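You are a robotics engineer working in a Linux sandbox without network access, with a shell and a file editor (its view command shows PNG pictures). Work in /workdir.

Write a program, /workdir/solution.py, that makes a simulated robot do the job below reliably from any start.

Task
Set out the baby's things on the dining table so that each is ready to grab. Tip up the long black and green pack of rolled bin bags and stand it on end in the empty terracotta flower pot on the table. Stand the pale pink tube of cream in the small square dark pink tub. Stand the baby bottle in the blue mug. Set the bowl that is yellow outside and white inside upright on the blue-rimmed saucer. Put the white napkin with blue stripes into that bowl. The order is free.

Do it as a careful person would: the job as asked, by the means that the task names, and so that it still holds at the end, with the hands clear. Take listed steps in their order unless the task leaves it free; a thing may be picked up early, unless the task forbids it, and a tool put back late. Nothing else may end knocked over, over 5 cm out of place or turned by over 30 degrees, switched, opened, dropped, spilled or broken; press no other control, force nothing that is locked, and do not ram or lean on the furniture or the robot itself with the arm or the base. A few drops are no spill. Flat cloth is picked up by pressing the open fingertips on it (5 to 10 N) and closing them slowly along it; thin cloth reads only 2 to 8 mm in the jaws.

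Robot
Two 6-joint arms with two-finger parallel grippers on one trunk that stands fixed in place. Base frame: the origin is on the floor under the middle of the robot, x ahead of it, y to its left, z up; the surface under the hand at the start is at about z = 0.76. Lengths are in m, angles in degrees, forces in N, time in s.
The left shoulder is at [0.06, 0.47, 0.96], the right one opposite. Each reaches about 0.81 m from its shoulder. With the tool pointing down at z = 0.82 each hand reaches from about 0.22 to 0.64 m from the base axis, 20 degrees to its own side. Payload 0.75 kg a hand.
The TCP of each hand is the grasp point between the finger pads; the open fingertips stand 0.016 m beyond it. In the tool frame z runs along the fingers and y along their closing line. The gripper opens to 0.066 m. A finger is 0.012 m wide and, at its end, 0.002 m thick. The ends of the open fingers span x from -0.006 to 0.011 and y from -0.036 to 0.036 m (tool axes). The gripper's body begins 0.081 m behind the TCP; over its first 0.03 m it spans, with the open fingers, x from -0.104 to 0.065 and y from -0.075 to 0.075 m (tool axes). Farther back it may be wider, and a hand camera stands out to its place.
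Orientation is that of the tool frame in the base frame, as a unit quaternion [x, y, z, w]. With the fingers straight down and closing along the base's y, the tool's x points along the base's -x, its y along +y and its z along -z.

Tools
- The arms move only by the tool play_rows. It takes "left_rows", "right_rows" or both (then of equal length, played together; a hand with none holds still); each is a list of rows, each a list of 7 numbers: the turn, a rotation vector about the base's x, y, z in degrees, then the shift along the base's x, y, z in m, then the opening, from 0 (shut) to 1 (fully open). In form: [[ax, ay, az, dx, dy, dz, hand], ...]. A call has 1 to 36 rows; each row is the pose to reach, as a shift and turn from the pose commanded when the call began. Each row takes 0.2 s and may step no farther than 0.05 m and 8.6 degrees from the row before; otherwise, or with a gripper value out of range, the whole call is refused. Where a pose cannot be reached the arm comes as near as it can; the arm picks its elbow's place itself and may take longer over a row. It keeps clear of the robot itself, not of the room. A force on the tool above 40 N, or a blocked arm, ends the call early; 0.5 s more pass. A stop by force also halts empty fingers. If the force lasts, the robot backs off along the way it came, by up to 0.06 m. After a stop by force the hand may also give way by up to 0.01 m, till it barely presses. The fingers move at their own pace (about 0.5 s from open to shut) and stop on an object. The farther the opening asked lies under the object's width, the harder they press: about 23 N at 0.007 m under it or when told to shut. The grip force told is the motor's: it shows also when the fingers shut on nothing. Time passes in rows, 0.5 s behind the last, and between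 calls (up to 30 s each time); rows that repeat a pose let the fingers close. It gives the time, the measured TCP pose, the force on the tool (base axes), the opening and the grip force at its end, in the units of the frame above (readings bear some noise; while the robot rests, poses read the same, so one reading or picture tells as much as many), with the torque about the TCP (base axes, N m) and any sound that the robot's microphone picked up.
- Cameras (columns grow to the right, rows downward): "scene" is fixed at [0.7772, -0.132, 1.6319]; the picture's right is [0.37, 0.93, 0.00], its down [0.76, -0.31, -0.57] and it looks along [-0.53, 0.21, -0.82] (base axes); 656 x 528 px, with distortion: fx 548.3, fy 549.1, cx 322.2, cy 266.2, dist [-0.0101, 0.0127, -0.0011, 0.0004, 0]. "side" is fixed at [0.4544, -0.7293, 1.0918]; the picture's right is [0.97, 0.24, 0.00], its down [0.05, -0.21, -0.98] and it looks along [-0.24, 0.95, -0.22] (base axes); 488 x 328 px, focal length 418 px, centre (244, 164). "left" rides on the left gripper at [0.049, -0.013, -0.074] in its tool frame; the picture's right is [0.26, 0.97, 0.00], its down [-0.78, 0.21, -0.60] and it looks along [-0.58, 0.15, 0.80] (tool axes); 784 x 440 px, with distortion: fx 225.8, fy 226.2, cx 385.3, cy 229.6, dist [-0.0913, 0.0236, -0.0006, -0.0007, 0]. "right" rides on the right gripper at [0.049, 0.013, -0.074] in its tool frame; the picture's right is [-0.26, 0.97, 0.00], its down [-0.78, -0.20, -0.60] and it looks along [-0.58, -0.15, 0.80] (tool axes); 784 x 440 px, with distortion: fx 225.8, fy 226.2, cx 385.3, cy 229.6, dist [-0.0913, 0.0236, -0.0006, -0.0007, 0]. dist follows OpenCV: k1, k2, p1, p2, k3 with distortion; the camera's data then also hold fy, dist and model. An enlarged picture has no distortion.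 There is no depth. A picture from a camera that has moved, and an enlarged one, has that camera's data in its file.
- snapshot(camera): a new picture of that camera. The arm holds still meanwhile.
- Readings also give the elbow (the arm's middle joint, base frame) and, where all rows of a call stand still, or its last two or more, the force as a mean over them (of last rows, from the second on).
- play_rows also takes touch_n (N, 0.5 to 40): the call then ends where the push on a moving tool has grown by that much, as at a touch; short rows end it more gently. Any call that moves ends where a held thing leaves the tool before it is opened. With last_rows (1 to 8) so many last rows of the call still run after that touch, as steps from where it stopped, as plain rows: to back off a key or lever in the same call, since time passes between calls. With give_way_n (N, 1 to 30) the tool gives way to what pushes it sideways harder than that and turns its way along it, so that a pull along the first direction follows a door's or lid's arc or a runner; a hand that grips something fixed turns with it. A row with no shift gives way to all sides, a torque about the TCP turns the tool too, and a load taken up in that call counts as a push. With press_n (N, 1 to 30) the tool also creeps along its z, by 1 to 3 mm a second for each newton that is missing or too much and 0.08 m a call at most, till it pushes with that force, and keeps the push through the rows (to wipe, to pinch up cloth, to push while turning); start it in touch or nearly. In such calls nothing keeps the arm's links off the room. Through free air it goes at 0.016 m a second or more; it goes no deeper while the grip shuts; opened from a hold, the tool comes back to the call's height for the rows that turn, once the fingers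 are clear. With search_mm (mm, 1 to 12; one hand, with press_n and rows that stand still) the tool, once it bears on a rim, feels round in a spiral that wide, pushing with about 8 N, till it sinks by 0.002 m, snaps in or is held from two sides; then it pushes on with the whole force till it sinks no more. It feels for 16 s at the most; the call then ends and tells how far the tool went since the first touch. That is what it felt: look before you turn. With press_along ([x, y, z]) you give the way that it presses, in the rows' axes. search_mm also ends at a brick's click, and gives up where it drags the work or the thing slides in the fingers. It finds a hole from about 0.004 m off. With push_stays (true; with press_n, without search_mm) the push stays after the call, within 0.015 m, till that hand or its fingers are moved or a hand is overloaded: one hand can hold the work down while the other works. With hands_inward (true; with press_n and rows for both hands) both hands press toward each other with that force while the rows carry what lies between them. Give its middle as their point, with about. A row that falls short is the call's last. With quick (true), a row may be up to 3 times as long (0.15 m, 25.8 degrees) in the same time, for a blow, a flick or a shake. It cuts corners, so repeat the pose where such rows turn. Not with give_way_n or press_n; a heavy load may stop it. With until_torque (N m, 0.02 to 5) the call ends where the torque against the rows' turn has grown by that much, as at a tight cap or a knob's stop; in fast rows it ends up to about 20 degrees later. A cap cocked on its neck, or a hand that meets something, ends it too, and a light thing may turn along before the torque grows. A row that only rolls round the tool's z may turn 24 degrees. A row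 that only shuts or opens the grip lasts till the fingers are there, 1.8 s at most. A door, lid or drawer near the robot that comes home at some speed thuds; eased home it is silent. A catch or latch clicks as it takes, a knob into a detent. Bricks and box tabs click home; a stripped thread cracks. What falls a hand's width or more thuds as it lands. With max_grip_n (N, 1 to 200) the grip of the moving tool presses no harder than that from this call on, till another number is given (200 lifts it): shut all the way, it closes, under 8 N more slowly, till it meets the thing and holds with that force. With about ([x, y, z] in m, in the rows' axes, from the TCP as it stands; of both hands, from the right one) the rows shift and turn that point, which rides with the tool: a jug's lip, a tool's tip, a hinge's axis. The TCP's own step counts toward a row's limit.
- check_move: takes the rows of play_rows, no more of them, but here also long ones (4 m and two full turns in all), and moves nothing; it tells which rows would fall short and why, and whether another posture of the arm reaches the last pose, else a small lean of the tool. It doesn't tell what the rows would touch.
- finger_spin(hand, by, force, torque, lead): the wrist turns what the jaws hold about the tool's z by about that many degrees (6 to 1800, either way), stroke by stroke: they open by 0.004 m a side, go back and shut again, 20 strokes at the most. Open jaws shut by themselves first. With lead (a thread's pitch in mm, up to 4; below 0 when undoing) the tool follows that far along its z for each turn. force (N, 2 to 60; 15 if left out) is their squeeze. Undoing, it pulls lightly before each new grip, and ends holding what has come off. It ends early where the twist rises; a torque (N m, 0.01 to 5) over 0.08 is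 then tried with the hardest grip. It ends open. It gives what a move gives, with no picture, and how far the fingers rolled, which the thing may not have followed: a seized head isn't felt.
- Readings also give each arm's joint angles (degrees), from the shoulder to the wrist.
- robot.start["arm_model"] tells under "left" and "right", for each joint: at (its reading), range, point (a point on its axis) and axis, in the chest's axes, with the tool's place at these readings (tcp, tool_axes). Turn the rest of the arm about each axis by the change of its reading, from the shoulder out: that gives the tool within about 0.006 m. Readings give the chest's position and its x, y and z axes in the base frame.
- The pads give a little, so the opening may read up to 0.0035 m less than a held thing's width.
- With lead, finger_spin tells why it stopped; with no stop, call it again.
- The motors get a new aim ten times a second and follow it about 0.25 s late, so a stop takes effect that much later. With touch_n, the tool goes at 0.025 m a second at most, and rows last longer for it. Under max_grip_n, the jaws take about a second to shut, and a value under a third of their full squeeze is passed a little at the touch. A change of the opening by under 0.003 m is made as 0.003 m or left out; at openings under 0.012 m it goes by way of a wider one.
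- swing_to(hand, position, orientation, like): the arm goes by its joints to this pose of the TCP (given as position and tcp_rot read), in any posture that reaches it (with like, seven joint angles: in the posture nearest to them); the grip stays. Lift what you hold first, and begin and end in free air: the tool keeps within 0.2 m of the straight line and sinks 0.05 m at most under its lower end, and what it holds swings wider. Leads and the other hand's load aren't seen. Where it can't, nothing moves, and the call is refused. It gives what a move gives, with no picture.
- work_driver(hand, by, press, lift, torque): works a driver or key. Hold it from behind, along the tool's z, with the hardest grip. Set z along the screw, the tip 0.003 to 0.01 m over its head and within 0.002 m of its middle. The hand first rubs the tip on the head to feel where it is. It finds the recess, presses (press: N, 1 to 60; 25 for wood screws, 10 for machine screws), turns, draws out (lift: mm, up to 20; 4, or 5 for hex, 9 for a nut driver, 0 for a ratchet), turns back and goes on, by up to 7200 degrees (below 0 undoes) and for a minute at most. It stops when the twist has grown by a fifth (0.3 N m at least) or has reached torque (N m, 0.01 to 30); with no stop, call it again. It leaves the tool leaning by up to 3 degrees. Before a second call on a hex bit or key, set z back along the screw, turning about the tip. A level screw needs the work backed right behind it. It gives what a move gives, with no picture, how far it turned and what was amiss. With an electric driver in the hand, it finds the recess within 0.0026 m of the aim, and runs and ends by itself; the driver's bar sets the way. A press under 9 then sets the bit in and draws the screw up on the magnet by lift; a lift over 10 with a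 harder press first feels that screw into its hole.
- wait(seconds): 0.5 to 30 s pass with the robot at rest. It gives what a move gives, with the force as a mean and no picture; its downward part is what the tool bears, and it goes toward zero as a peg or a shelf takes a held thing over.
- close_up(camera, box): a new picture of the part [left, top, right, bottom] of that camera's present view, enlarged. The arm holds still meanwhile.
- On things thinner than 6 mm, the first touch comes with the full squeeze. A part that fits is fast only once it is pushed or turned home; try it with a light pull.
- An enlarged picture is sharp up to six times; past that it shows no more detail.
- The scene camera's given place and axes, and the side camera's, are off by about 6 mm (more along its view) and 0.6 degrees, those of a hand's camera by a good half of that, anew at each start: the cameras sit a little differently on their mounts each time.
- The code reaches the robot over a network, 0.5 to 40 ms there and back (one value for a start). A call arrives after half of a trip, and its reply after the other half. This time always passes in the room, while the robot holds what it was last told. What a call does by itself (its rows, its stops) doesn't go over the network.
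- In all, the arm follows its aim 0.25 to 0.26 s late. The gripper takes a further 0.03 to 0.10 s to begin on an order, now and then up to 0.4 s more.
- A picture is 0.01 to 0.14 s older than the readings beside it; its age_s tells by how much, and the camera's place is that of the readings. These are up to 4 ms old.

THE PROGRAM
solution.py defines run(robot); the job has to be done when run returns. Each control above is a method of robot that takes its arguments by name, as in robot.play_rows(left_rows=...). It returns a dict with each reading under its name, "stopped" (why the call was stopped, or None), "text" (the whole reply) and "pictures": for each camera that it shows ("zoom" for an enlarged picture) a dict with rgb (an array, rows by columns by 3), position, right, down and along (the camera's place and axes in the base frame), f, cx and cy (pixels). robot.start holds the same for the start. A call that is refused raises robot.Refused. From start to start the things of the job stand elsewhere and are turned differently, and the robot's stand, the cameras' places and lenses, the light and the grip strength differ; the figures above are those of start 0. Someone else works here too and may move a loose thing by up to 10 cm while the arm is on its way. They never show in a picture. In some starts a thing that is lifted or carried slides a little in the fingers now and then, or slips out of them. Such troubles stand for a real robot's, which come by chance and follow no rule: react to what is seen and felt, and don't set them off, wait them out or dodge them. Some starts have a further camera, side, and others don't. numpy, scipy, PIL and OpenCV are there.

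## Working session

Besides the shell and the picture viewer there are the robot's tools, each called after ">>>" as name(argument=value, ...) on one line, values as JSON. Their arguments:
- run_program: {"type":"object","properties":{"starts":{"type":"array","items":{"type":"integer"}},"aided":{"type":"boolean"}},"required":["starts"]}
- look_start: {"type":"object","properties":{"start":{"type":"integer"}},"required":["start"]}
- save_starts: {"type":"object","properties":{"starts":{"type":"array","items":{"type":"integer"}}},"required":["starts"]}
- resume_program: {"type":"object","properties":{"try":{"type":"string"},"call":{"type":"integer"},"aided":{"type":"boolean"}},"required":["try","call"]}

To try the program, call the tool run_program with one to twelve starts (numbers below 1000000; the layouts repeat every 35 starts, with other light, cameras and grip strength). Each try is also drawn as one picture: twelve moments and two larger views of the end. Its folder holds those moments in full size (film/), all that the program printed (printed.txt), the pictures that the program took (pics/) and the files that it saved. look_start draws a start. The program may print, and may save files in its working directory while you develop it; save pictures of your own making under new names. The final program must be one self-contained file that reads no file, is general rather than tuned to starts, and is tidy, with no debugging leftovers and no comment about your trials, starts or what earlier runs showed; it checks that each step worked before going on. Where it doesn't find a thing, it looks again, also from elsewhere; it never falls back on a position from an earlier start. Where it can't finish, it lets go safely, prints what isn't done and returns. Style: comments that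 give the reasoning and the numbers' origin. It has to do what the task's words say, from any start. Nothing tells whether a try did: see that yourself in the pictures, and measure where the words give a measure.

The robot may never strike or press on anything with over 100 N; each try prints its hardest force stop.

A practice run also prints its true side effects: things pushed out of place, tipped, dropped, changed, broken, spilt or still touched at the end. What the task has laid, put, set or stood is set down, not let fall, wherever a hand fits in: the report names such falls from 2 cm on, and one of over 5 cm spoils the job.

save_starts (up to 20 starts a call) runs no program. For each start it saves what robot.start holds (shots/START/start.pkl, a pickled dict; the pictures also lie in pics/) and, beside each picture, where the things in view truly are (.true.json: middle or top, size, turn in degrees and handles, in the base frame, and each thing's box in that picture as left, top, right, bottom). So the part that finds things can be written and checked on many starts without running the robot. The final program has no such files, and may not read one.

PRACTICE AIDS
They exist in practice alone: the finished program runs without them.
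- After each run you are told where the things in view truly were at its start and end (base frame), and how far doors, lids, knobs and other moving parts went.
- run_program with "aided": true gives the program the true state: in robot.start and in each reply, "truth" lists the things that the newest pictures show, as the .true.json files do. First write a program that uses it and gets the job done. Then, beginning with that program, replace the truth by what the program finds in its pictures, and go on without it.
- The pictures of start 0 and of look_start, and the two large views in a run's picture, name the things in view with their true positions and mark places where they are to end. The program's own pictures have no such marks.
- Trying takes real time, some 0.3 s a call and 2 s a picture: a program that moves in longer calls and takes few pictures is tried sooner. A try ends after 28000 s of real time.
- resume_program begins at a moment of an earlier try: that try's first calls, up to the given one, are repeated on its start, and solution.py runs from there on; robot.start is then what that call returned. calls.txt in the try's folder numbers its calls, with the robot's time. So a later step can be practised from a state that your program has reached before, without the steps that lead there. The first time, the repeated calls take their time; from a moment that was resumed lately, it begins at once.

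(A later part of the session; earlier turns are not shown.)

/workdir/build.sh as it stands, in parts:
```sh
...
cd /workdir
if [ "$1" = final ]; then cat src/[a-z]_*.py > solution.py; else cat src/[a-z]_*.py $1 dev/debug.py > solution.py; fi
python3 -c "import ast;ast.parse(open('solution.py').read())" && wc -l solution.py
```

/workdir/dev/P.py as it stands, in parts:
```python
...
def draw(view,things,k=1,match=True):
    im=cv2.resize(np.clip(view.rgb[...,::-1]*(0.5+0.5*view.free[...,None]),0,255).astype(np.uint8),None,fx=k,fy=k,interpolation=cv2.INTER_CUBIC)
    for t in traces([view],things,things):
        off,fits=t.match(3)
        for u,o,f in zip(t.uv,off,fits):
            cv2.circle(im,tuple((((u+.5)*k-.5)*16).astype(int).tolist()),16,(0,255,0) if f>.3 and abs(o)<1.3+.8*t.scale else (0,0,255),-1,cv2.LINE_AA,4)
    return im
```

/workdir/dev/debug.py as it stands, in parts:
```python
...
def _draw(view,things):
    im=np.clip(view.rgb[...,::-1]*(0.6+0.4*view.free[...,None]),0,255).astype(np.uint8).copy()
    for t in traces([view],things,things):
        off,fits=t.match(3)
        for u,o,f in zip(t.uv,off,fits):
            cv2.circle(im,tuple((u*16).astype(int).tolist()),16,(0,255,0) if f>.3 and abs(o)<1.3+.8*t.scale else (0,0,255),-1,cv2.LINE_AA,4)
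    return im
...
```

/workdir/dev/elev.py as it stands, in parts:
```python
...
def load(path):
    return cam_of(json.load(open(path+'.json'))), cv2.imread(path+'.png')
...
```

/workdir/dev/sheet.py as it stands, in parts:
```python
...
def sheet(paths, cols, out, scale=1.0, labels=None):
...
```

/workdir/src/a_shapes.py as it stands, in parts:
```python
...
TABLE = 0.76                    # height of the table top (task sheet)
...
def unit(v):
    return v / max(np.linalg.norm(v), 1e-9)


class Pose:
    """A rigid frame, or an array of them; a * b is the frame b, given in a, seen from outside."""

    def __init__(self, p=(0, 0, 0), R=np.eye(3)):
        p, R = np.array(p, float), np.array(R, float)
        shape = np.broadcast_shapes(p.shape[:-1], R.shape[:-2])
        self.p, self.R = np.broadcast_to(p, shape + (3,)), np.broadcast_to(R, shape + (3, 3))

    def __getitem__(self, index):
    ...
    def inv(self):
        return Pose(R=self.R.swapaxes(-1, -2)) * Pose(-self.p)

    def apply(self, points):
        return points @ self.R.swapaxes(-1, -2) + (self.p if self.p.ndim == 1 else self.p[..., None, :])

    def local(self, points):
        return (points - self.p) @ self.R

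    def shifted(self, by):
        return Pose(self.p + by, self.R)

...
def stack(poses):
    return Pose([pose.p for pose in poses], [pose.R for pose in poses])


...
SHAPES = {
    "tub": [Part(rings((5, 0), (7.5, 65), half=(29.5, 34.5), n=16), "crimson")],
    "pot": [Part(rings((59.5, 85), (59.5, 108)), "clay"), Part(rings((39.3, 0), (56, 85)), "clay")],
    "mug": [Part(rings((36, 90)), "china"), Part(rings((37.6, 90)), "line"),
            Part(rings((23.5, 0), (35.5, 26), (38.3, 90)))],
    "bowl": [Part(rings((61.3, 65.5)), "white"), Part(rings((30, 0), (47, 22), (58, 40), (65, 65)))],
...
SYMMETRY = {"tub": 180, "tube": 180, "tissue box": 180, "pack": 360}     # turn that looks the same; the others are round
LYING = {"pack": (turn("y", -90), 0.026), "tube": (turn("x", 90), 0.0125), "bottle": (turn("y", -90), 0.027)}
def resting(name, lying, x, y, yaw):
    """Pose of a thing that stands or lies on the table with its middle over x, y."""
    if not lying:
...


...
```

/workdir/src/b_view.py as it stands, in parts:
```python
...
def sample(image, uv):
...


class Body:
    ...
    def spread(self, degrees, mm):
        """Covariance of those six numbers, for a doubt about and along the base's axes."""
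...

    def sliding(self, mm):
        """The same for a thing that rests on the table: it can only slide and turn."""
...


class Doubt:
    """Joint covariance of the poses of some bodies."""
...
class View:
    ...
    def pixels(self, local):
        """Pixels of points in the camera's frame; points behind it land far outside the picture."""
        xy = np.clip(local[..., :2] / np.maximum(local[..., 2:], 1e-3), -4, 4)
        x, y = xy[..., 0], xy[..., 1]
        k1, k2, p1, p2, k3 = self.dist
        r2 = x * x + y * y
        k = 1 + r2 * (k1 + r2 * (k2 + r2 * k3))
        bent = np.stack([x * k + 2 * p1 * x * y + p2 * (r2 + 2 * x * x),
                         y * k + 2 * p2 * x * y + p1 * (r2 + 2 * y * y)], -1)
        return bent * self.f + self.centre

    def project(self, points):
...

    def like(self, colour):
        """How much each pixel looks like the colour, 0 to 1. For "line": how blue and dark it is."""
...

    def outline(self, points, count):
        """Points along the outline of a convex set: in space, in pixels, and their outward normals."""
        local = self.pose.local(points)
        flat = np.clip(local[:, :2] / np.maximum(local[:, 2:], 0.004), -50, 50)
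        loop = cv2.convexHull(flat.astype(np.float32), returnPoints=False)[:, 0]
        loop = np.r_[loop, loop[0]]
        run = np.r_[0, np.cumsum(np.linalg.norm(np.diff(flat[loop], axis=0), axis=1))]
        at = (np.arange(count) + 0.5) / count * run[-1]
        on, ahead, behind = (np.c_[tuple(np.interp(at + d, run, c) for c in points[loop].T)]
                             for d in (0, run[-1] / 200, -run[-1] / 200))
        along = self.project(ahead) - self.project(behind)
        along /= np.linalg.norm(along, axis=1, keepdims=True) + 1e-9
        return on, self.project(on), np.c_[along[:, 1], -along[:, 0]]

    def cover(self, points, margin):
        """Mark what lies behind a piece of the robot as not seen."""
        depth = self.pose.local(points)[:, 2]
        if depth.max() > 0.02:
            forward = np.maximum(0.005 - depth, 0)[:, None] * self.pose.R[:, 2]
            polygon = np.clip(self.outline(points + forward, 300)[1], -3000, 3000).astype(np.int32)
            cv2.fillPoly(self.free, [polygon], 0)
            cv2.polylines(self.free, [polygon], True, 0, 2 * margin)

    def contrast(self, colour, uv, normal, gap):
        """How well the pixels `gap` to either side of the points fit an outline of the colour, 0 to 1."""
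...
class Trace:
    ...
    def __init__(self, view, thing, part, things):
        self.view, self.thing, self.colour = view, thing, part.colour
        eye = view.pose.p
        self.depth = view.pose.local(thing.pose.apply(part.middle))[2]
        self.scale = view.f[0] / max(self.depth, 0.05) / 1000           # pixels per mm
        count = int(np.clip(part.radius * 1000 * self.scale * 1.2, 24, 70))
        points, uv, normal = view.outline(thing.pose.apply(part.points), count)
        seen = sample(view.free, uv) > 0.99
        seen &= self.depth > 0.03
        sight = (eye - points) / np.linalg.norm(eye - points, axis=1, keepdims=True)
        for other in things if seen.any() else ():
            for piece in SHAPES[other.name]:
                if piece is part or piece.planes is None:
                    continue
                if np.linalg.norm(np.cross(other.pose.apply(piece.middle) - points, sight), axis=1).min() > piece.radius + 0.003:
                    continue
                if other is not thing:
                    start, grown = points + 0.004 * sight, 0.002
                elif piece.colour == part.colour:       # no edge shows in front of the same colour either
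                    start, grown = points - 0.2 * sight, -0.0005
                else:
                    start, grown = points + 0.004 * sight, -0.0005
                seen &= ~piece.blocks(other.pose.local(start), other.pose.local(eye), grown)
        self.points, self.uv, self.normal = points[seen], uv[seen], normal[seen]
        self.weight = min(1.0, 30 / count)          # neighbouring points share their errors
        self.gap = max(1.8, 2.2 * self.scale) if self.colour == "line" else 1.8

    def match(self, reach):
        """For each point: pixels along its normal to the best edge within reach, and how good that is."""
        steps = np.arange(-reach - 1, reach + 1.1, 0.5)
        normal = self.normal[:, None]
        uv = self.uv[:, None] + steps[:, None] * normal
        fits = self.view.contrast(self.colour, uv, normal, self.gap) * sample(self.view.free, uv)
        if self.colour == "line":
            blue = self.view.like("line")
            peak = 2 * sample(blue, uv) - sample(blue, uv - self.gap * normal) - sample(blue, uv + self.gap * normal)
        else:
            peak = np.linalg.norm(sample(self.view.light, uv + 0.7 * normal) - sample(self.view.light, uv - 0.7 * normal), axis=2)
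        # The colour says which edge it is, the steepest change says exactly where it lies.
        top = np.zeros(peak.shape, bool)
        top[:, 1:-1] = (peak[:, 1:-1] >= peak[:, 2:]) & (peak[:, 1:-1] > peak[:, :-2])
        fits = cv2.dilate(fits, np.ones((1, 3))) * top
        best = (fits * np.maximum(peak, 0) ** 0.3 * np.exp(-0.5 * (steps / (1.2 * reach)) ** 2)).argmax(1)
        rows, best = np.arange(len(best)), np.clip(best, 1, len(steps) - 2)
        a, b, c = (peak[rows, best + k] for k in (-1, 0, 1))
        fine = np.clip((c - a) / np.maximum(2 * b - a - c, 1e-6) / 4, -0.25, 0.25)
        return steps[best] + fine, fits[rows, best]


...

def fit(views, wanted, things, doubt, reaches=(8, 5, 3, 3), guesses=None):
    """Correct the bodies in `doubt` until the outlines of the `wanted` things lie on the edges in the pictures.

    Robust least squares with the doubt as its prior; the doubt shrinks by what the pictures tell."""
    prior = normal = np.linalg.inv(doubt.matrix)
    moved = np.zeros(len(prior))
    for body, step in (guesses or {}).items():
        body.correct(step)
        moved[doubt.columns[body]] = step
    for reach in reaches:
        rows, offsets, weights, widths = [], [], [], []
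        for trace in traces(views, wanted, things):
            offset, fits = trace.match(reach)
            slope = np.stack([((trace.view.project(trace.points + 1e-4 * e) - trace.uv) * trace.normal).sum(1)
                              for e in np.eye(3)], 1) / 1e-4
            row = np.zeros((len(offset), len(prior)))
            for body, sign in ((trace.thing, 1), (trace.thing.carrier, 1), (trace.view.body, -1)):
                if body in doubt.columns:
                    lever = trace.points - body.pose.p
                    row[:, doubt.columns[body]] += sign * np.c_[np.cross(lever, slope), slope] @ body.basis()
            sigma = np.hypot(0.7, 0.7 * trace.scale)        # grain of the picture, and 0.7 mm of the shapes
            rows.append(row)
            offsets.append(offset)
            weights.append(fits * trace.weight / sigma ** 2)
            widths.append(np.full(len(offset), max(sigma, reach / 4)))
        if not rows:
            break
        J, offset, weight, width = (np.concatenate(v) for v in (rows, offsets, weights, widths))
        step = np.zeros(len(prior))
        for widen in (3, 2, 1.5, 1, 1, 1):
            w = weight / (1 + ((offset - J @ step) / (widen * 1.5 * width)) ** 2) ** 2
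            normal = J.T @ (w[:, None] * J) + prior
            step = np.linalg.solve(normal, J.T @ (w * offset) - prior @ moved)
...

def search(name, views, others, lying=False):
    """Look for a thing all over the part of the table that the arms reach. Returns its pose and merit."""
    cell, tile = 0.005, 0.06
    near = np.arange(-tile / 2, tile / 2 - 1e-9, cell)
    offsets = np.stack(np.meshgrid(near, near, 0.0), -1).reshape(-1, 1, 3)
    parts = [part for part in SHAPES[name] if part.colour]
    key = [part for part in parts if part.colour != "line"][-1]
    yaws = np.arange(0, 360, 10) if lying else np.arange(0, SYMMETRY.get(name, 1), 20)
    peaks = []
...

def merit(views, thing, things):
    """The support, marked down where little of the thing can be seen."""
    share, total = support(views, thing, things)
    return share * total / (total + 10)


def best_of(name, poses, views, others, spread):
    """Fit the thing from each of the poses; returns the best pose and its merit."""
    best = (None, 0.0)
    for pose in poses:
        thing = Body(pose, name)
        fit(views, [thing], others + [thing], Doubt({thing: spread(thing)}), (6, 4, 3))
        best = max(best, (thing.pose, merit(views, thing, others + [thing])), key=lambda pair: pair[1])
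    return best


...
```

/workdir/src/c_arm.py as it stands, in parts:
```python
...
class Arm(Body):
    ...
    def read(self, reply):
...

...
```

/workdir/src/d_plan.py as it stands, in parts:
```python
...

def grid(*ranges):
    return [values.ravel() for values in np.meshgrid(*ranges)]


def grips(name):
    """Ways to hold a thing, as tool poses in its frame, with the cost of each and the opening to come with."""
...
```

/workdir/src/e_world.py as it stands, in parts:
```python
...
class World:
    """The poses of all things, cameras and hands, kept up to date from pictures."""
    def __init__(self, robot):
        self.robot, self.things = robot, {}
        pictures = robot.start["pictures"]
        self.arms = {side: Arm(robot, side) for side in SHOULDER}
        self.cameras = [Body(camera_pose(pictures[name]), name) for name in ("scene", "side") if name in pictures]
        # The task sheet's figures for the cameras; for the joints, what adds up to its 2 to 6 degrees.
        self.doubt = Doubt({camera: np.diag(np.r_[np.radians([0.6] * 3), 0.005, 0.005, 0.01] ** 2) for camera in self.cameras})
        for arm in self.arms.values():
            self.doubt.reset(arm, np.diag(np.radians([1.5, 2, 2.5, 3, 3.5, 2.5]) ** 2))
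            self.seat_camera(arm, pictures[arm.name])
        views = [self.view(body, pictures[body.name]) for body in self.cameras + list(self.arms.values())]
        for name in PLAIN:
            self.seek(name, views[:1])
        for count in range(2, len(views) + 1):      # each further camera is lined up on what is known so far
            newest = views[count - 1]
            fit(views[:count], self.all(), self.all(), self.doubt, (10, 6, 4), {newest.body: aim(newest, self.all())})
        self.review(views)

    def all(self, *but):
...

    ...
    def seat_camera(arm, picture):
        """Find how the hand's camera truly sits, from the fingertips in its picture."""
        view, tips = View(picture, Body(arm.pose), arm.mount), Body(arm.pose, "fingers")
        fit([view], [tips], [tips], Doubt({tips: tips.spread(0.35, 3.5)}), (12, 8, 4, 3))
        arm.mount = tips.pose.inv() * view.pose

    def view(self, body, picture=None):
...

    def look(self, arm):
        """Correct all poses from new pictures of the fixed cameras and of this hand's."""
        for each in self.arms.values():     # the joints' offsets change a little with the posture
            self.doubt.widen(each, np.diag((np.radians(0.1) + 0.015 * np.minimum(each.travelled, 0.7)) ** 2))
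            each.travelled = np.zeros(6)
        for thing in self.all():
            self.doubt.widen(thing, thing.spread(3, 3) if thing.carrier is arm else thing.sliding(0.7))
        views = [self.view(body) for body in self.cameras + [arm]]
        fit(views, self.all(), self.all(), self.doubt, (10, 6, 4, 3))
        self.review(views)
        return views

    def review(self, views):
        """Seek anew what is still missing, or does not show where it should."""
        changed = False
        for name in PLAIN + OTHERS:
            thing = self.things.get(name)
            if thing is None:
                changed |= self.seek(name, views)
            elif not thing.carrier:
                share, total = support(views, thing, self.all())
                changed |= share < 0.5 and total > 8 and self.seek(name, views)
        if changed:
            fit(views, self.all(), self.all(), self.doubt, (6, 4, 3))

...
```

View /workdir/view/a.png

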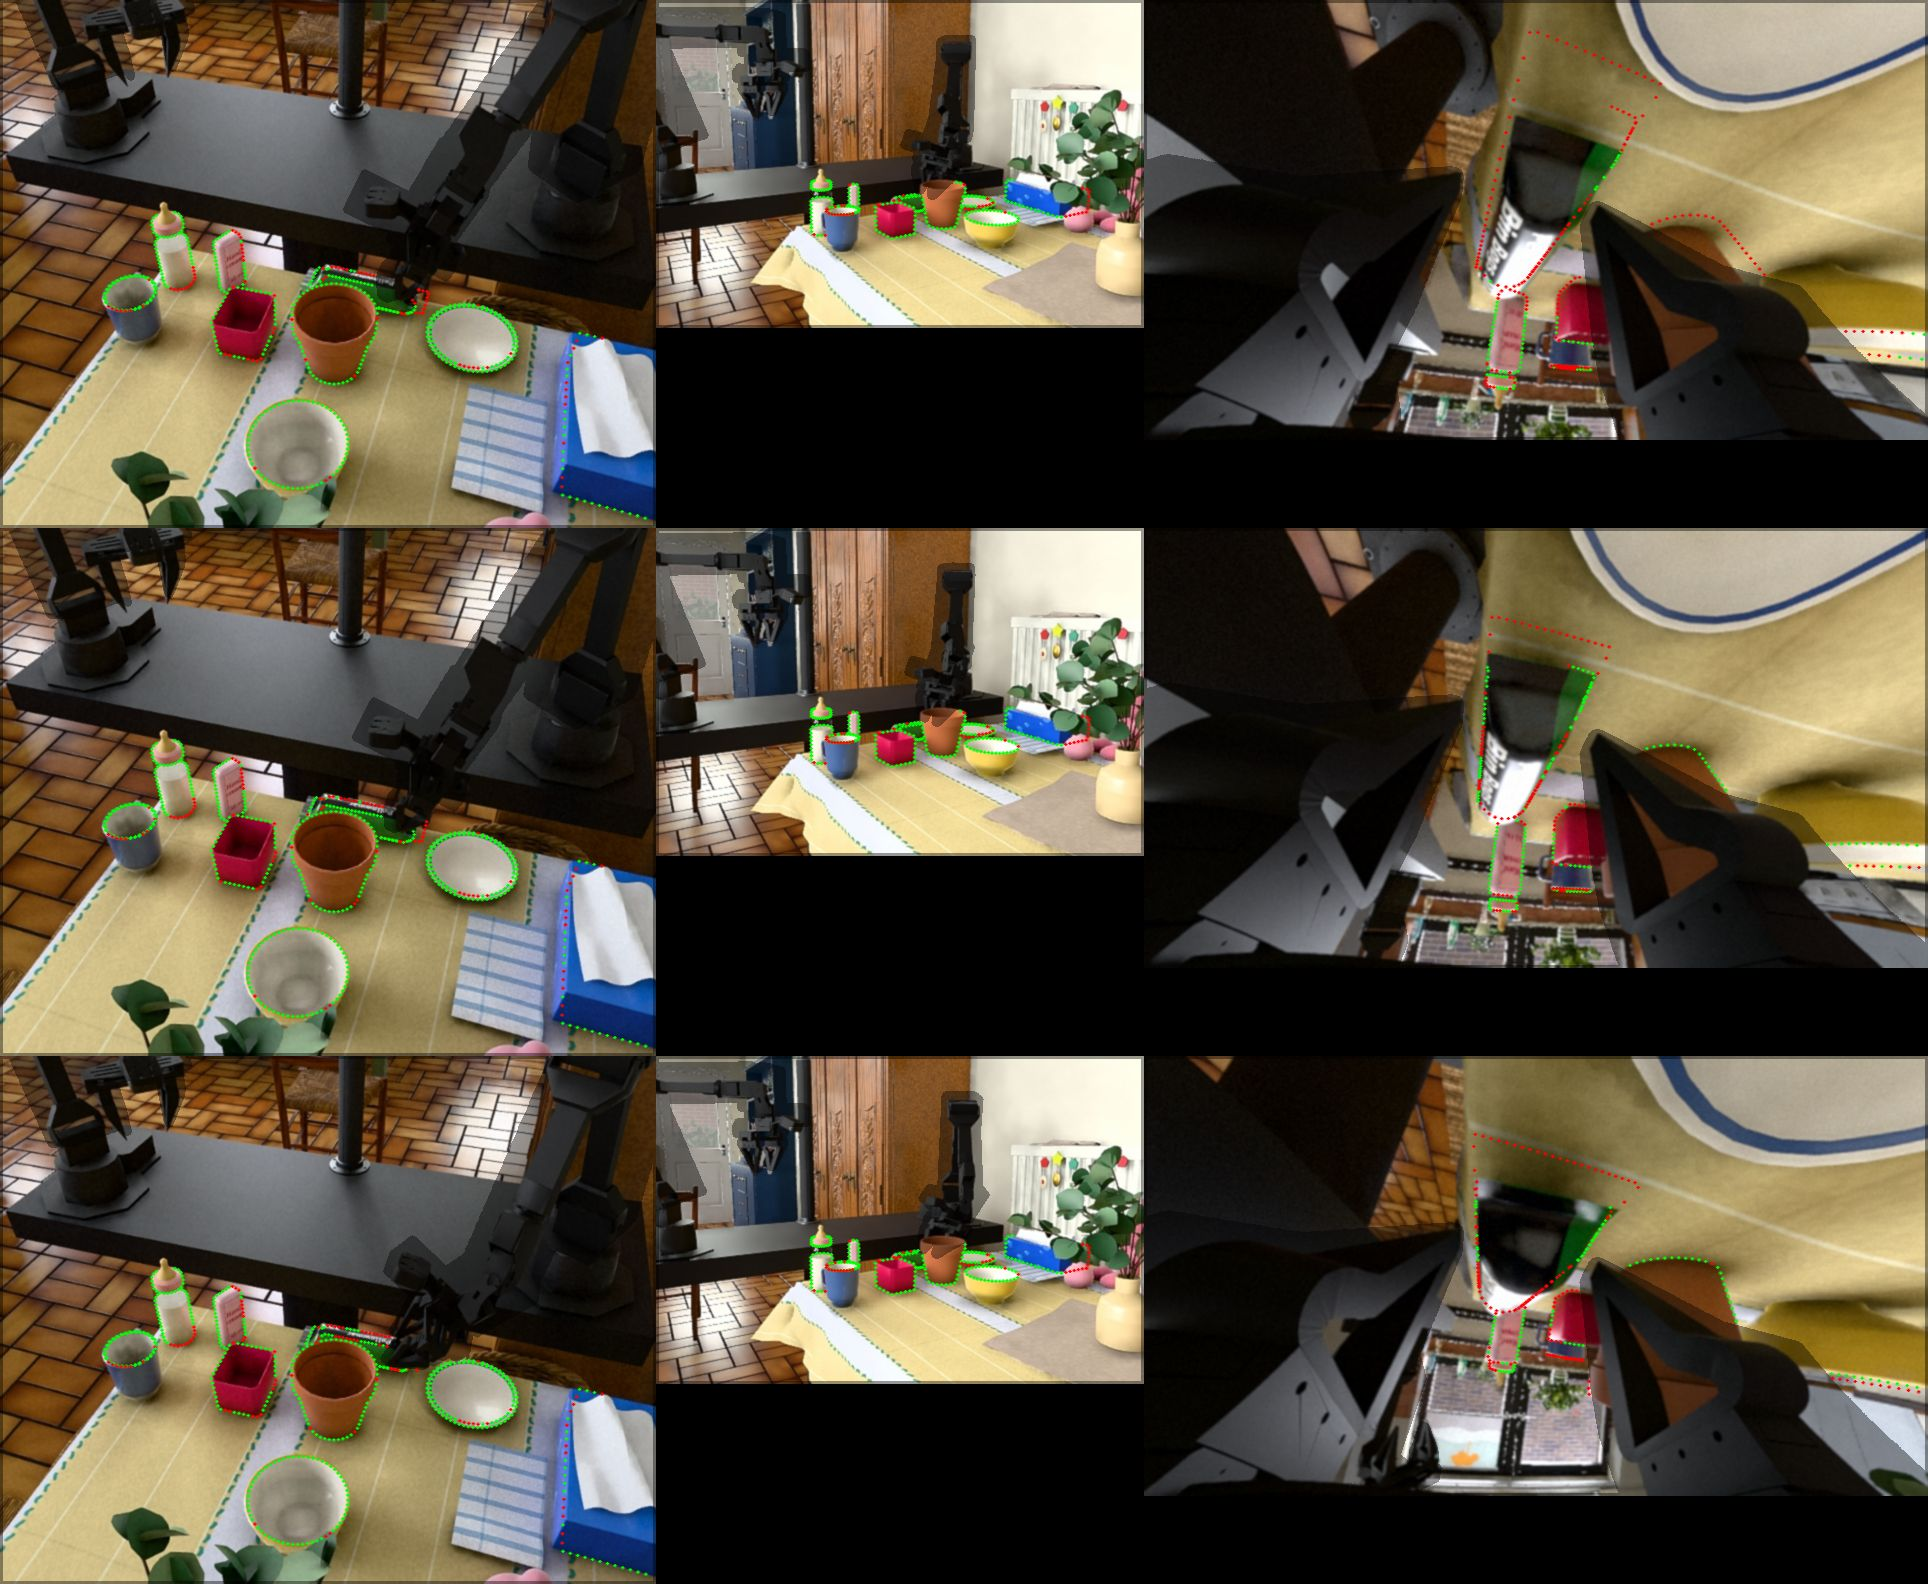

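```bash
cd /workdir; ls runs/008_start33/pics | head -20; cat runs/008_start33/pics/$(ls runs/008_start33/pics | grep left.json | tail -1); grep snapshot runs/008_start33/calls.txt | head -5; python3 - <<'E'
import pickle,numpy as np
np.set_printoptions(precision=2,suppress=True,linewidth=200)
for r in ('007_start12','008_start33'):
    D=pickle.load(open(f'runs/{r}/dbg.pkl','rb'))
    for m in D['moves']:
        n,q0,l0,want,l1,q1,w=m
        if n=='left': print(r[:3],'q',np.degrees(want).round(0),'dq',np.degrees(want-q0).round(1),'dlead',np.degrees(l1-l0).round(1),'err',np.degrees(q1-want).round(2))
E
```

```text
000_left.json
000_left.png
000_right.json
000_right.png
000_scene.json
000_scene.png
000_side.json
000_side.png
005_scene.json
005_scene.png
006_side.json
006_side.png
007_left.json
007_left.png
011_side.json
011_side.png
014_side.json
014_side.png
017_side.json
017_side.png
{"position": [0.2682, 0.3035, 0.8337], "right": [0.9619, 0.2152, -0.1688], "down": [0.2103, -0.1874, 0.9596], "along": [0.1749, -0.9584, -0.2255], "f": 225.8, "cx": 385.3, "cy": 229.6, "fy": 226.2, "dist": [-0.0913, 0.0236, -0.0006, -0.0007, 0], "model": "radial", "age_s": 0.034}3 22.8 s snapshot
4 22.9 s snapshot
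5 22.9 s snapshot
8 32.2 s snapshot
11 34.9 s snapshot
007 q [-75.  29.  85.  34.  54. 120.] dq [-25.3  26.9   9.1  33.6 -48.9 169.1] dlead [-0.2  0.7  0.5  0.1 -0.3  0. ] err [ 0.59  0.2  -0.62 -2.7   0.73  2.54]
007 q [-74.  33.  82.  34.  52. 119.] dq [ 0.6  4.1 -2.   3.5 -3.1 -3.3] dlead [ 0.3  0.  -1.   0.   0.  -0.2] err [-0.07 -0.07  0.01 -0.04  0.1  -0.02]
007 q [-72.  38.  80.  35.  49. 119.] dq [ 1.3  4.4 -2.3  0.9 -2.3 -0.2] dlead [0. 0. 0. 0. 0. 0.] err [ 0.06 -0.13  0.46  0.39 -0.44 -0.54]
007 q [-72.  35.  78.  34.  52. 122.] dq [ 0.  -2.6 -1.6 -2.   3.6  2.9] dlead [ 0.  -1.4  0.  -0.2  0.6  0.3] err [-0.04  1.24 -0.1  -0.24  0.35  0.09]
007 q [-59.  39.  60.  33.  73. 110.] dq [ 12.7   2.7 -17.7   0.1  20.3 -12.1] dlead [ 0.   1.4  1.   0.2 -0.6 -0.3] err [-0.57  0.02 -1.35  0.94  1.14 -0.36]
007 q [-60.  44.  62.  35.  68. 106.] dq [ 0.2  4.8  3.2  1.  -5.8 -3.6] dlead [0. 0. 0. 0. 0. 0.] err [ 0.18 -0.33  0.64  0.2  -0.24 -0.05]
007 q [-60.  46.  63.  36.  66. 104.] dq [-0.1  2.4  0.5  0.5 -2.3 -1.8] dlead [-0.3  0.   0.   0.   0.   0. ] err [-0.28 -0.2   0.16  0.06  0.07 -0.06]
007 q [-63.  40.  64.  35.  71. 104.] dq [-3.  -5.9  0.7 -1.   6.   0.3] dlead [ 0.  -1.4 -0.4 -0.2  0.6  0.3] err [ 0.2   1.66 -0.82 -0.04  0.86  0.29]
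007 q [-65. -20. 111.   4.  93. -14.] dq [  -1.8  -61.2   46.9  -30.8   20.5 -118.5] dlead [ 0.   0.   0.4  0.   0.  -0.3] err [-1.42  3.04 -6.51  2.1   6.46 -2.36]
007 q [-25.   7. 143. -69.  38. 133.] dq [ 41.2  23.7  38.6 -75.5 -60.9 149.8] dlead [ 0.   1.4  0.   0.  -0.6  0.3] err [ 0.36 -0.25  0.25  1.01  1.16 -0.81]
007 q [-28.  13. 141. -77.  37. 140.] dq [-3.5  6.3 -1.7 -9.3 -2.8  8.3] dlead [ 0.  0. -1.  0.  0.  0.] err [ 0.11  0.15  0.24 -0.92 -0.26  0.78]
007 q [-28.  13. 141. -77.  37. 140.] dq [-0.1 -0.1 -0.2  0.9  0.3 -0.8] dlead [ 0.  -0.7  0.   0.2  0.6 -0.3] err [-0.01  0.26 -0.47  0.9   0.38 -0.82]
007 q [-31.  20. 139. -87.  36. 148.] dq [ -3.1   6.   -1.6 -10.2  -1.5   8.3] dlead [ 0.   0.7  0.  -0.2 -0.6  0.3] err [ 0.21 -0.17  0.51 -0.98 -0.14  1.46]
007 q [-31.  20. 139. -87.  36. 148.] dq [-0.2  0.2 -0.5  1.   0.1 -1.5] dlead [ 0.   0.   0.   0.2  0.6 -0.3] err [ 0.13  0.09  0.04 -0.42  0.18  0.35]
007 q [-31.  13. 139. -76.  36. 135.] dq [ -0.   -6.5  -0.   10.7   0.5 -12.5] dlead [ 0.  -1.4  0.   0.   0.   0. ] err [ 0.04  0.35  0.01 -0.26 -0.03  0.03]
007 q [-61.  22.  75.  51.  94.  91.] dq [-29.4   8.3 -63.7 126.5  57.5 -44.3] dlead [ 0.2  0.7  0.5 -0.1 -0.3  0.2] err [ 29.29 -26.15  58.3  -96.79 -47.64   8.36]
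008 q [-41.   8. 136. -32.  26.  76.] dq [  9.    3.3  66.5 -32.3 -79.5 125.2] dlead [-0.2  0.7  0.5 -0.1 -0.3  0.2] err [ 0.64 -0.68  0.3   0.09  1.85  0.34]
008 q [-42.  17. 133. -41.  23.  86.] dq [-2.  10.  -3.7 -9.  -5.5 10.2] dlead [-0.  0. -1.  0.  0.  0.] err [-0.02  0.11  0.   -0.77 -0.27  0.51]
008 q [-42.  12. 133. -34.  27.  78.] dq [-0.  -5.6 -0.1  7.9  4.4 -9.2] dlead [ 0.  -1.4  0.   0.2  0.6 -0.3] err [-0.    0.9  -0.17 -0.55  0.28  0.47]
008 q [-42.  12. 133. -34.  27.  78.] dq [ 0.  -0.9  0.2  0.6 -0.3 -0.5] dlead [ 0.   0.   0.8  0.  -0.6  0. ] err [ 0.05 -0.12  0.36  0.36 -0.11 -0.44]
008 q [-42.  17. 133. -42.  22.  87.] dq [-0.   5.5  0.2 -8.7 -4.6  9.6] dlead [-0.   1.4  0.1 -0.2  0.   0.3] err [-0.01 -0.91  0.43  0.02 -0.09  0.26]
008 q [-42.  17. 133. -42.  22.  87.] dq [ 0.   0.9 -0.4 -0.   0.1 -0.3] dlead [ 0.   0.  -0.9  0.   0.4 -0.3] err [-0.1   0.09  0.01 -0.58 -0.17  0.15]
008 q [-39.   7. 135. -31.  30.  77.] dq [  2.5 -10.    1.4  10.9   7.9  -9.7] dlead [ 0.3 -1.4  1.   0.2  0.1  0. ] err [ 0.38  0.47 -0.11 -0.77  0.34  0.82]
008 q [-38.   8. 136. -33.  29.  81.] dq [ 0.6  0.5  1.3 -1.2 -1.6  2.6] dlead [ 0.   1.4  0.  -0.2 -0.6  0.3] err [-0.27 -0.74 -0.01  1.18  0.03 -1.45]
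008 q [-41.  17. 134. -43.  22.  89.] dq [ -2.1   9.6  -1.9 -11.1  -6.4   9.4] dlead [-0.3  0.  -1.   0.   0.   0. ] err [ 0.04  0.08 -0.03 -0.44 -0.42  0.55]
008 q [-41.  17. 134. -43.  22.  89.] dq [-0.  -0.1  0.   0.4  0.4 -0.5] dlead [ 0.  -0.4  0.1  0.2  0.6 -0.3] err [ 0.1   0.07 -0.05 -1.19  0.17  1.61]
008 q [-41.  12. 133. -36.  27.  81.] dq [ 0.5 -5.4 -0.7  8.5  3.6 -9.1] dlead [ 0.3 -1.  -0.1  0.   0.   0. ] err [ 0.67  1.3  -0.37  0.35 -0.46 -0.18]
008 q [-41.  12. 133. -36.  27.  81.] dq [-0.7 -1.3  0.4 -0.4  0.5  0.2] dlead [-0.3  0.   1.  -0.2  0.   0.3] err [-0.3  -0.28  0.23  0.82 -0.41 -1.54]
008 q [-41.  17. 134. -44.  23.  90.] dq [ 0.3  5.8  0.3 -9.8 -4.3 11.3] dlead [ 0.3  1.4  0.   0.  -0.6  0. ] err [-0.1  -1.08  0.69 -0.42 -0.58  0.59]
008 q [-41.  17. 134. -44.  23.  90.] dq [ 0.1  1.1 -0.7  0.4  0.6 -0.6] dlead [ 0.   0.  -1.   0.2  0.6 -0.3] err [ 0.25  0.17 -0.45 -0.4   0.64  0.64]
008 q [-38.   7. 135. -33.  30.  80.] dq [  2.4 -10.2   1.8  10.9   7.   -9.5] dlead [ 0.  -1.4  1.   0.   0.   0. ] err [ 0.29  0.77  0.05 -1.21 -0.05  1.53]
008 q [-37.   8. 136. -35.  29.  83.] dq [ 0.6  0.2  1.3 -0.4 -1.7  0.9] dlead [ 0.   1.4  0.  -0.2 -0.6  0.3] err [-0.2  -0.81  0.03  0.4  -0.05 -0.22]
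008 q [-41.  18. 133. -44.  22.  88.] dq [-3.3 10.4 -3.1 -9.9 -6.2  6. ] dlead [-0.3  0.  -1.   0.   0.   0. ] err [-0.07 -0.24  0.07 -0.64 -0.36  0.41]
008 q [-41.  18. 133. -44.  22.  88.] dq [ 0.1  0.2 -0.1  0.6  0.4 -0.4] dlead [ 0.3  0.   0.   0.2  0.6 -0.3] err [ 0.01 -0.11 -0.46  1.1   0.49 -1.49]
008 q [-41.  12. 132. -34.  28.  77.] dq [  0.4  -5.6  -0.6   8.4   4.1 -10.7] dlead [ 0.  -1.4  0.   0.   0.   0. ] err [ 0.42  1.31  0.23 -0.42 -0.74 -0.43]
008 q [-41.  12. 132. -34.  28.  77.] dq [-0.4 -1.3 -0.2  0.4  0.7  0.4] dlead [-0.3  0.   0.   0.   0.   0.3] err [-0.18 -0.02  0.09  0.35 -0.44 -0.39]
008 q [-41.  18. 133. -43.  23.  87.] dq [ 0.2  5.6  0.5 -9.2 -4.4 10.1] dlead [ 0.3  1.4  1.  -0.2 -0.6  0. ] err [ 0.23 -0.93  0.45  0.18 -0.02 -0.24]
008 q [-41.  18. 133. -43.  23.  87.] dq [-0.2  0.9 -0.4 -0.2  0.   0.2] dlead [-0.3  0.  -1.   0.   0.1  0. ] err [-0.15 -0.05 -0.19 -0.04 -0.19 -0.03]
008 q [-38.   8. 134. -32.  31.  77.] dq [  2.7 -10.2   1.4  11.4   8.2 -10.3] dlead [ 0.3 -1.4  1.   0.2  0.5 -0.3] err [-0.07  0.31  0.21 -0.48  0.12  0.24]
008 q [-28.  15. 143. -90.  35. 144.] dq [  9.9   6.7   8.4 -58.3   3.9  66.8] dlead [-0.   1.4  0.  -0.2 -0.6  0.3] err [-0.19 -0.44 -0.18  0.36 -0.34 -0.81]
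008 q [ -34.   23.  138. -103.   34.  152.] dq [ -5.5   9.2  -4.  -13.   -0.6   9.5] dlead [-0.1 -0.7 -0.5  0.1  0.3 -0.2] err [ 0.81 -1.19  0.41  0.98  0.03 -1.27]
```

```bash
cd /workdir; python3 - <<'E'
s=open('src/b_view.py').read()
old=s[s.index('    def outline(self'):s.index('    def cover(self')]
new='''    def outline(self, points, count):
        """Points along the outline of a convex set: in space, in pixels, and their outward normals."""
        pose = self.pose
        nearness = 1 / np.linalg.norm(points - pose.p, axis=1, keepdims=True)
        rays = (points - pose.p) * nearness
        # The hull is taken as seen straight on, so that it is right also for things beside the camera.
        ahead = unit(rays.mean(0))
        across = unit(np.array([ahead[1], -ahead[0], 0]) + 1e-6)
        flat = rays @ np.c_[across, np.cross(ahead, across)] / np.maximum(rays @ ahead, 0.02)[:, None]
        loop = cv2.convexHull(flat.astype(np.float32), returnPoints=False)[:, 0]
        corners = np.c_[rays, nearness][np.r_[loop, loop[0]]]
        run = np.r_[0, np.cumsum(np.linalg.norm(np.diff(corners[:, :3], axis=0), axis=1))]
        at = ((np.arange(count) + 0.5) / count + np.array([[0], [0.002], [-0.002]])) * run[-1]
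        mixed = np.stack([np.interp(at, run, column) for column in corners.T], -1)
        on = pose.p + mixed[..., :3] / mixed[..., 3:]
        uv = self.pixels(pose.local(on))
        along = (uv[1] - uv[2]) / (np.linalg.norm(uv[1] - uv[2], axis=1, keepdims=True) + 1e-9)
        return on[0], uv[0], along[:, ::-1] * [1, -1]

'''
s=s.replace(old,new)
old=s[s.index('        self.view, self.thing, self.colour = view, thing, part.colour'):s.index('        sight = (eye - points)')]
new='''        self.view, self.thing, self.colour = view, thing, part.colour
        eye = view.pose.p
        size = part.radius * view.f[0] / np.linalg.norm(thing.pose.apply(part.middle) - eye)
        count = int(np.clip(1.2 * size, 24, 80))
        points, uv, normal = view.outline(thing.pose.apply(part.points), count)
        depth = view.pose.local(points)[:, 2]
        seen = (sample(view.free, uv) > 0.99) & (depth > 0.02)
'''
s=s.replace(old,new)
s=s.replace('''        self.gap = max(1.8, 2.2 * self.scale) if self.colour == "line" else 1.8
''','''        self.scale = view.f[0] / np.maximum(depth[seen], 0.05) / 1000           # pixels per mm
        self.gap = np.maximum(1.8, 2.2 * self.scale * (self.colour == "line"))[:, None, None]
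''')
old=s[s.index('    def match(self, reach):'):s.index('        normal = self.normal[:, None]')]
new='''    def match(self, reach):
        """For each point: pixels along its normal to the best edge within reach, and how good that is."""
        steps = np.arange(-reach - 1, reach + 1.1, 0.5)
'''
s=s.replace(old,new)
s=s.replace('''            offset, fits = trace.match(reach)
            slope = np.stack([((trace.view.project(trace.points + 1e-4 * e) - trace.uv) * trace.normal).sum(1)
                              for e in np.eye(3)], 1) / 1e-4
''','''            pixels = max(3, round(reach * max(np.median(trace.scale), 0.5)))
            offset, fits = trace.match(pixels)
            slope = ((trace.view.project(trace.points + 1e-4 * np.eye(3)[:, None]) - trace.uv) * trace.normal).sum(2).T / 1e-4
''')
s=s.replace("widths.append(np.full(len(offset), max(sigma, reach / 4)))","widths.append(np.maximum(sigma, pixels / 4))")
s=s.replace("reaches=(8, 5, 3, 3), guesses=None):","reaches, guesses=None):")
s=s.replace("Robust least squares with the doubt as its prior;","Robust least squares, a round for each of the `reaches` (mm), with the doubt as its prior;\n   ")
s=s.replace("Doubt({thing: spread(thing)}), (6, 4, 3))","Doubt({thing: spread(thing)}), (12, 7, 4))")
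open('src/b_view.py','w').write(s)
s=open('src/e_world.py').read()
s=s.replace("(10, 6, 4), {newest","(20, 12, 6), {newest").replace("(12, 8, 4, 3))","(5, 3, 2, 1))").replace("(10, 6, 4, 3))","(22, 14, 8, 4, 2))").replace("self.doubt, (6, 4, 3))","self.doubt, (10, 5, 2))")
open('src/e_world.py','w').write(s)
E
cat > dev/prof.py <<'E'
import sys; sys.path.insert(0,'dev')
from P import *; from sheet import sheet
import cProfile,pstats
class R: pass
r=R(); r.start=pickle.load(open('shots/33/start.pkl','rb'))
cProfile.run('w=World(r)','/tmp/p'); pstats.Stats('/tmp/p').sort_stats('cumtime').print_stats(22)
views=[w.view(b,r.start['pictures'][b.name]) for b in w.cameras+list(w.arms.values())]
sheet([draw(v,w.all()) for v in views]+[cv2.cvtColor((views[0].like('blue')*255).astype(np.uint8),8)],2,'view/s1.png')
print(np.degrees(w.arms['left'].offset),np.degrees(w.arms['right'].offset))
E
python3 dev/prof.py | cut -c1-150 | tail -28
```

```text
   Ordered by: cumulative time
   List reduced from 257 to 22 due to restriction <22>

   ncalls  tottime  percall  cumtime  percall filename:lineno(function)
        1    0.000    0.000   12.267   12.267 {built-in method builtins.exec}
        1    0.001    0.001   12.267   12.267 <string>:1(<module>)
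        1    0.002    0.002   12.266   12.266 /workdir/src/e_world.py:13(__init__)
        9    0.001    0.000   10.684    1.187 /workdir/src/e_world.py:74(seek)
        9    0.630    0.070   10.681    1.187 /workdir/src/b_view.py:280(search)
        1    0.000    0.000   10.285   10.285 /workdir/src/e_world.py:61(review)
    13539    0.785    0.000    4.482    0.000 /workdir/src/b_view.py:135(outline)
    15696    0.029    0.000    2.885    0.000 /workdir/src/b_view.py:119(project)
    29235    2.295    0.000    2.685    0.000 /workdir/src/b_view.py:108(pixels)
       42    0.094    0.002    1.878    0.045 /workdir/src/b_view.py:240(fit)
      173    0.004    0.000    1.365    0.008 /workdir/src/b_view.py:224(traces)
     1030    0.111    0.000    1.361    0.001 /workdir/src/b_view.py:175(__init__)
    13414    0.209    0.000    1.313    0.000 /workdir/src/b_view.py:163(contrast)
    43896    0.039    0.000    1.152    0.000 /workdir/src/b_view.py:98(pose)
    45905    0.196    0.000    1.150    0.000 /workdir/src/a_shapes.py:35(__mul__)
    46391    0.091    0.000    1.146    0.000 /workdir/src/b_view.py:23(sample)
    51604    0.150    0.000    1.069    0.000 /workdir/src/a_shapes.py:27(__init__)
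        9    0.001    0.000    0.978    0.109 /workdir/src/b_view.py:317(best_of)
    46391    0.929    0.000    0.929    0.000 {remap}

Traceback (most recent call last):
  File "/workdir/dev/prof.py", line 8, in <module>
    sheet([draw(v,w.all()) for v in views]+[cv2.cvtColor((views[0].like('blue')*255).astype(np.uint8),8)],2,'view/s1.png')
           ~~~~^^^^^^^^^^^
  File "/workdir/dev/P.py", line 24, in draw
    cv2.circle(im,tuple((((u+.5)*k-.5)*16).astype(int).tolist()),16,(0,255,0) if f>.3 and abs(o)<1.3+.8*t.scale else (0,0,255),-1,cv2.LINE_AA,4)
                                                                                          ^^^^^^^^^^^^^^^^^^^^^
ValueError: The truth value of an array with more than one element is ambiguous. Use a.any() or a.all()
```

View /workdir/view/s1.png

```text
The path /workdir/view/s1.png does not exist. Please provide a valid path.
```

```bash
cd /workdir; python3 - <<'E'
s=open('src/b_view.py').read()
old=s[s.index('def search('):s.index('def merit(')]
new='''def search(name, views, others, lying=False, near=None):
    """Look for a thing all over the table, or within 0.15 m of `near`. Returns its pose and merit."""
    cell, tile = 0.005, 0.06
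    within = np.arange(-tile / 2, tile / 2 - 1e-9, cell)
    offsets = np.c_[tuple(grid(within, within, [0.0]))]
    parts = [part for part in SHAPES[name] if part.colour]
    key = [part for part in parts if part.colour != "line"][-1]
    yaws = np.arange(0, 360, 12) if lying else np.arange(0, SYMMETRY.get(name, 1), 20)
    # Outlines are only tried on the tiles where most of the views show the thing's own colour.
    tiles = np.c_[tuple(grid(np.arange(0.23, 0.76, tile), np.arange(-0.27, 0.6, tile)))]
    if near is not None:
        tiles = tiles[np.linalg.norm(tiles - near[:2], axis=1) < 0.15]
    height = TABLE + (LYING[name][1] if lying else key.middle[2])
    spots = np.c_[tiles, np.full(len(tiles), height)][:, None] + 1.5 * offsets
    shown = sum(sample(view.like(key.colour), view.project(spots)) for view in views)
    promise = np.sort(shown, axis=1)[:, -6:].mean(1)
    peaks = []
    for x, y in tiles[np.argsort(-promise)[:min((promise > 0.5).sum(), 360 // len(yaws))]]:
        poses = resting(name, lying, x, y, yaws)
        scores = np.zeros((len(yaws), len(offsets)))
        for view in views:
            gap = 1.5 + cell * view.f[0] / np.linalg.norm((x, y, height) - view.pose.p)
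            for part in parts:
                points, _, normal = map(np.array, zip(*(view.outline(each, 20) for each in poses.apply(part.points))))
                uv = view.project(points[:, None] + offsets[:, None])
                scores += (view.contrast(part.colour, uv, normal[:, None], gap) * sample(view.free, uv)).sum(2)
        yaw, offset = np.unravel_index(scores.argmax(), scores.shape)
        peaks.append((scores.max(), poses[yaw].shifted(offsets[offset])))
    best = [pose for _, pose in sorted(peaks, key=lambda peak: -peak[0])[:4]]
    return best_of(name, best, views, others, lambda thing: thing.sliding(15))


'''
s=s.replace(old,new)
s=s.replace('''        xy = np.clip(local[..., :2] / np.maximum(local[..., 2:], 1e-3), -4, 4)
        x, y = xy[..., 0], xy[..., 1]
''','''        x, y = (np.clip(local[..., i] / np.maximum(local[..., 2], 1e-3), -4, 4) for i in (0, 1))
''').replace('''        bent = np.stack([x * k + 2 * p1 * x * y + p2 * (r2 + 2 * x * x),
                         y * k + 2 * p2 * x * y + p1 * (r2 + 2 * y * y)], -1)
        return bent * self.f + self.centre
''','''        k += 2 * (p1 * y + p2 * x)
        return np.stack([(x * k + p2 * r2) * self.f[0] + self.centre[0], (y * k + p1 * r2) * self.f[1] + self.centre[1]], -1)
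''')
open('src/b_view.py','w').write(s)
s=open('src/d_plan.py').read()
g='''def grid(*ranges):
    return [values.ravel() for values in np.meshgrid(*ranges)]


'''
s=s.replace(g,''); open('src/d_plan.py','w').write(s)
s=open('src/a_shapes.py').read()
s=s.replace('class Pose:',g+'class Pose:')
s=s.replace('''        shape = np.broadcast_shapes(p.shape[:-1], R.shape[:-2])
        self.p, self.R = np.broadcast_to(p, shape + (3,)), np.broadcast_to(R, shape + (3, 3))
''','''        self.p, self.R = p + 0 * R[..., 0], R + 0 * p[..., None]        # one for each of the other
''')
s=s.replace("Pose(R=self.R.swapaxes(-1, -2)) * Pose(-self.p)","Pose(R=self.R.swapaxes(-1, -2)) * Pose(-self.p)")
open('src/a_shapes.py','w').write(s)
for f in('dev/P.py','dev/debug.py'):
    s=open(f).read().replace('for u,o,f in zip(t.uv,off,fits)','for u,o,f,sc in zip(t.uv,off,fits,t.scale)').replace('.8*t.scale','.8*sc'); open(f,'w').write(s)
E
python3 dev/prof.py | cut -c1-150 | tail -28 | (head -14; tail -1)
```

```text
   List reduced from 267 to 22 due to restriction <22>

   ncalls  tottime  percall  cumtime  percall filename:lineno(function)
        1    0.000    0.000    6.713    6.713 {built-in method builtins.exec}
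        1    0.002    0.002    6.713    6.713 <string>:1(<module>)
        1    0.002    0.002    6.712    6.712 /workdir/src/e_world.py:13(__init__)
       10    0.001    0.000    5.395    0.539 /workdir/src/e_world.py:74(seek)
       10    0.339    0.034    5.391    0.539 /workdir/src/b_view.py:278(search)
        1    0.000    0.000    5.115    5.115 /workdir/src/e_world.py:61(review)
     8554    0.527    0.000    2.806    0.000 /workdir/src/b_view.py:133(outline)
     9530    0.015    0.000    2.391    0.000 /workdir/src/b_view.py:301(<genexpr>)
       46    0.094    0.002    1.755    0.038 /workdir/src/b_view.py:238(fit)
      188    0.004    0.000    1.304    0.007 /workdir/src/b_view.py:222(traces)
     1060    0.111    0.000    1.300    0.001 /workdir/src/b_view.py:173(__init__)
```

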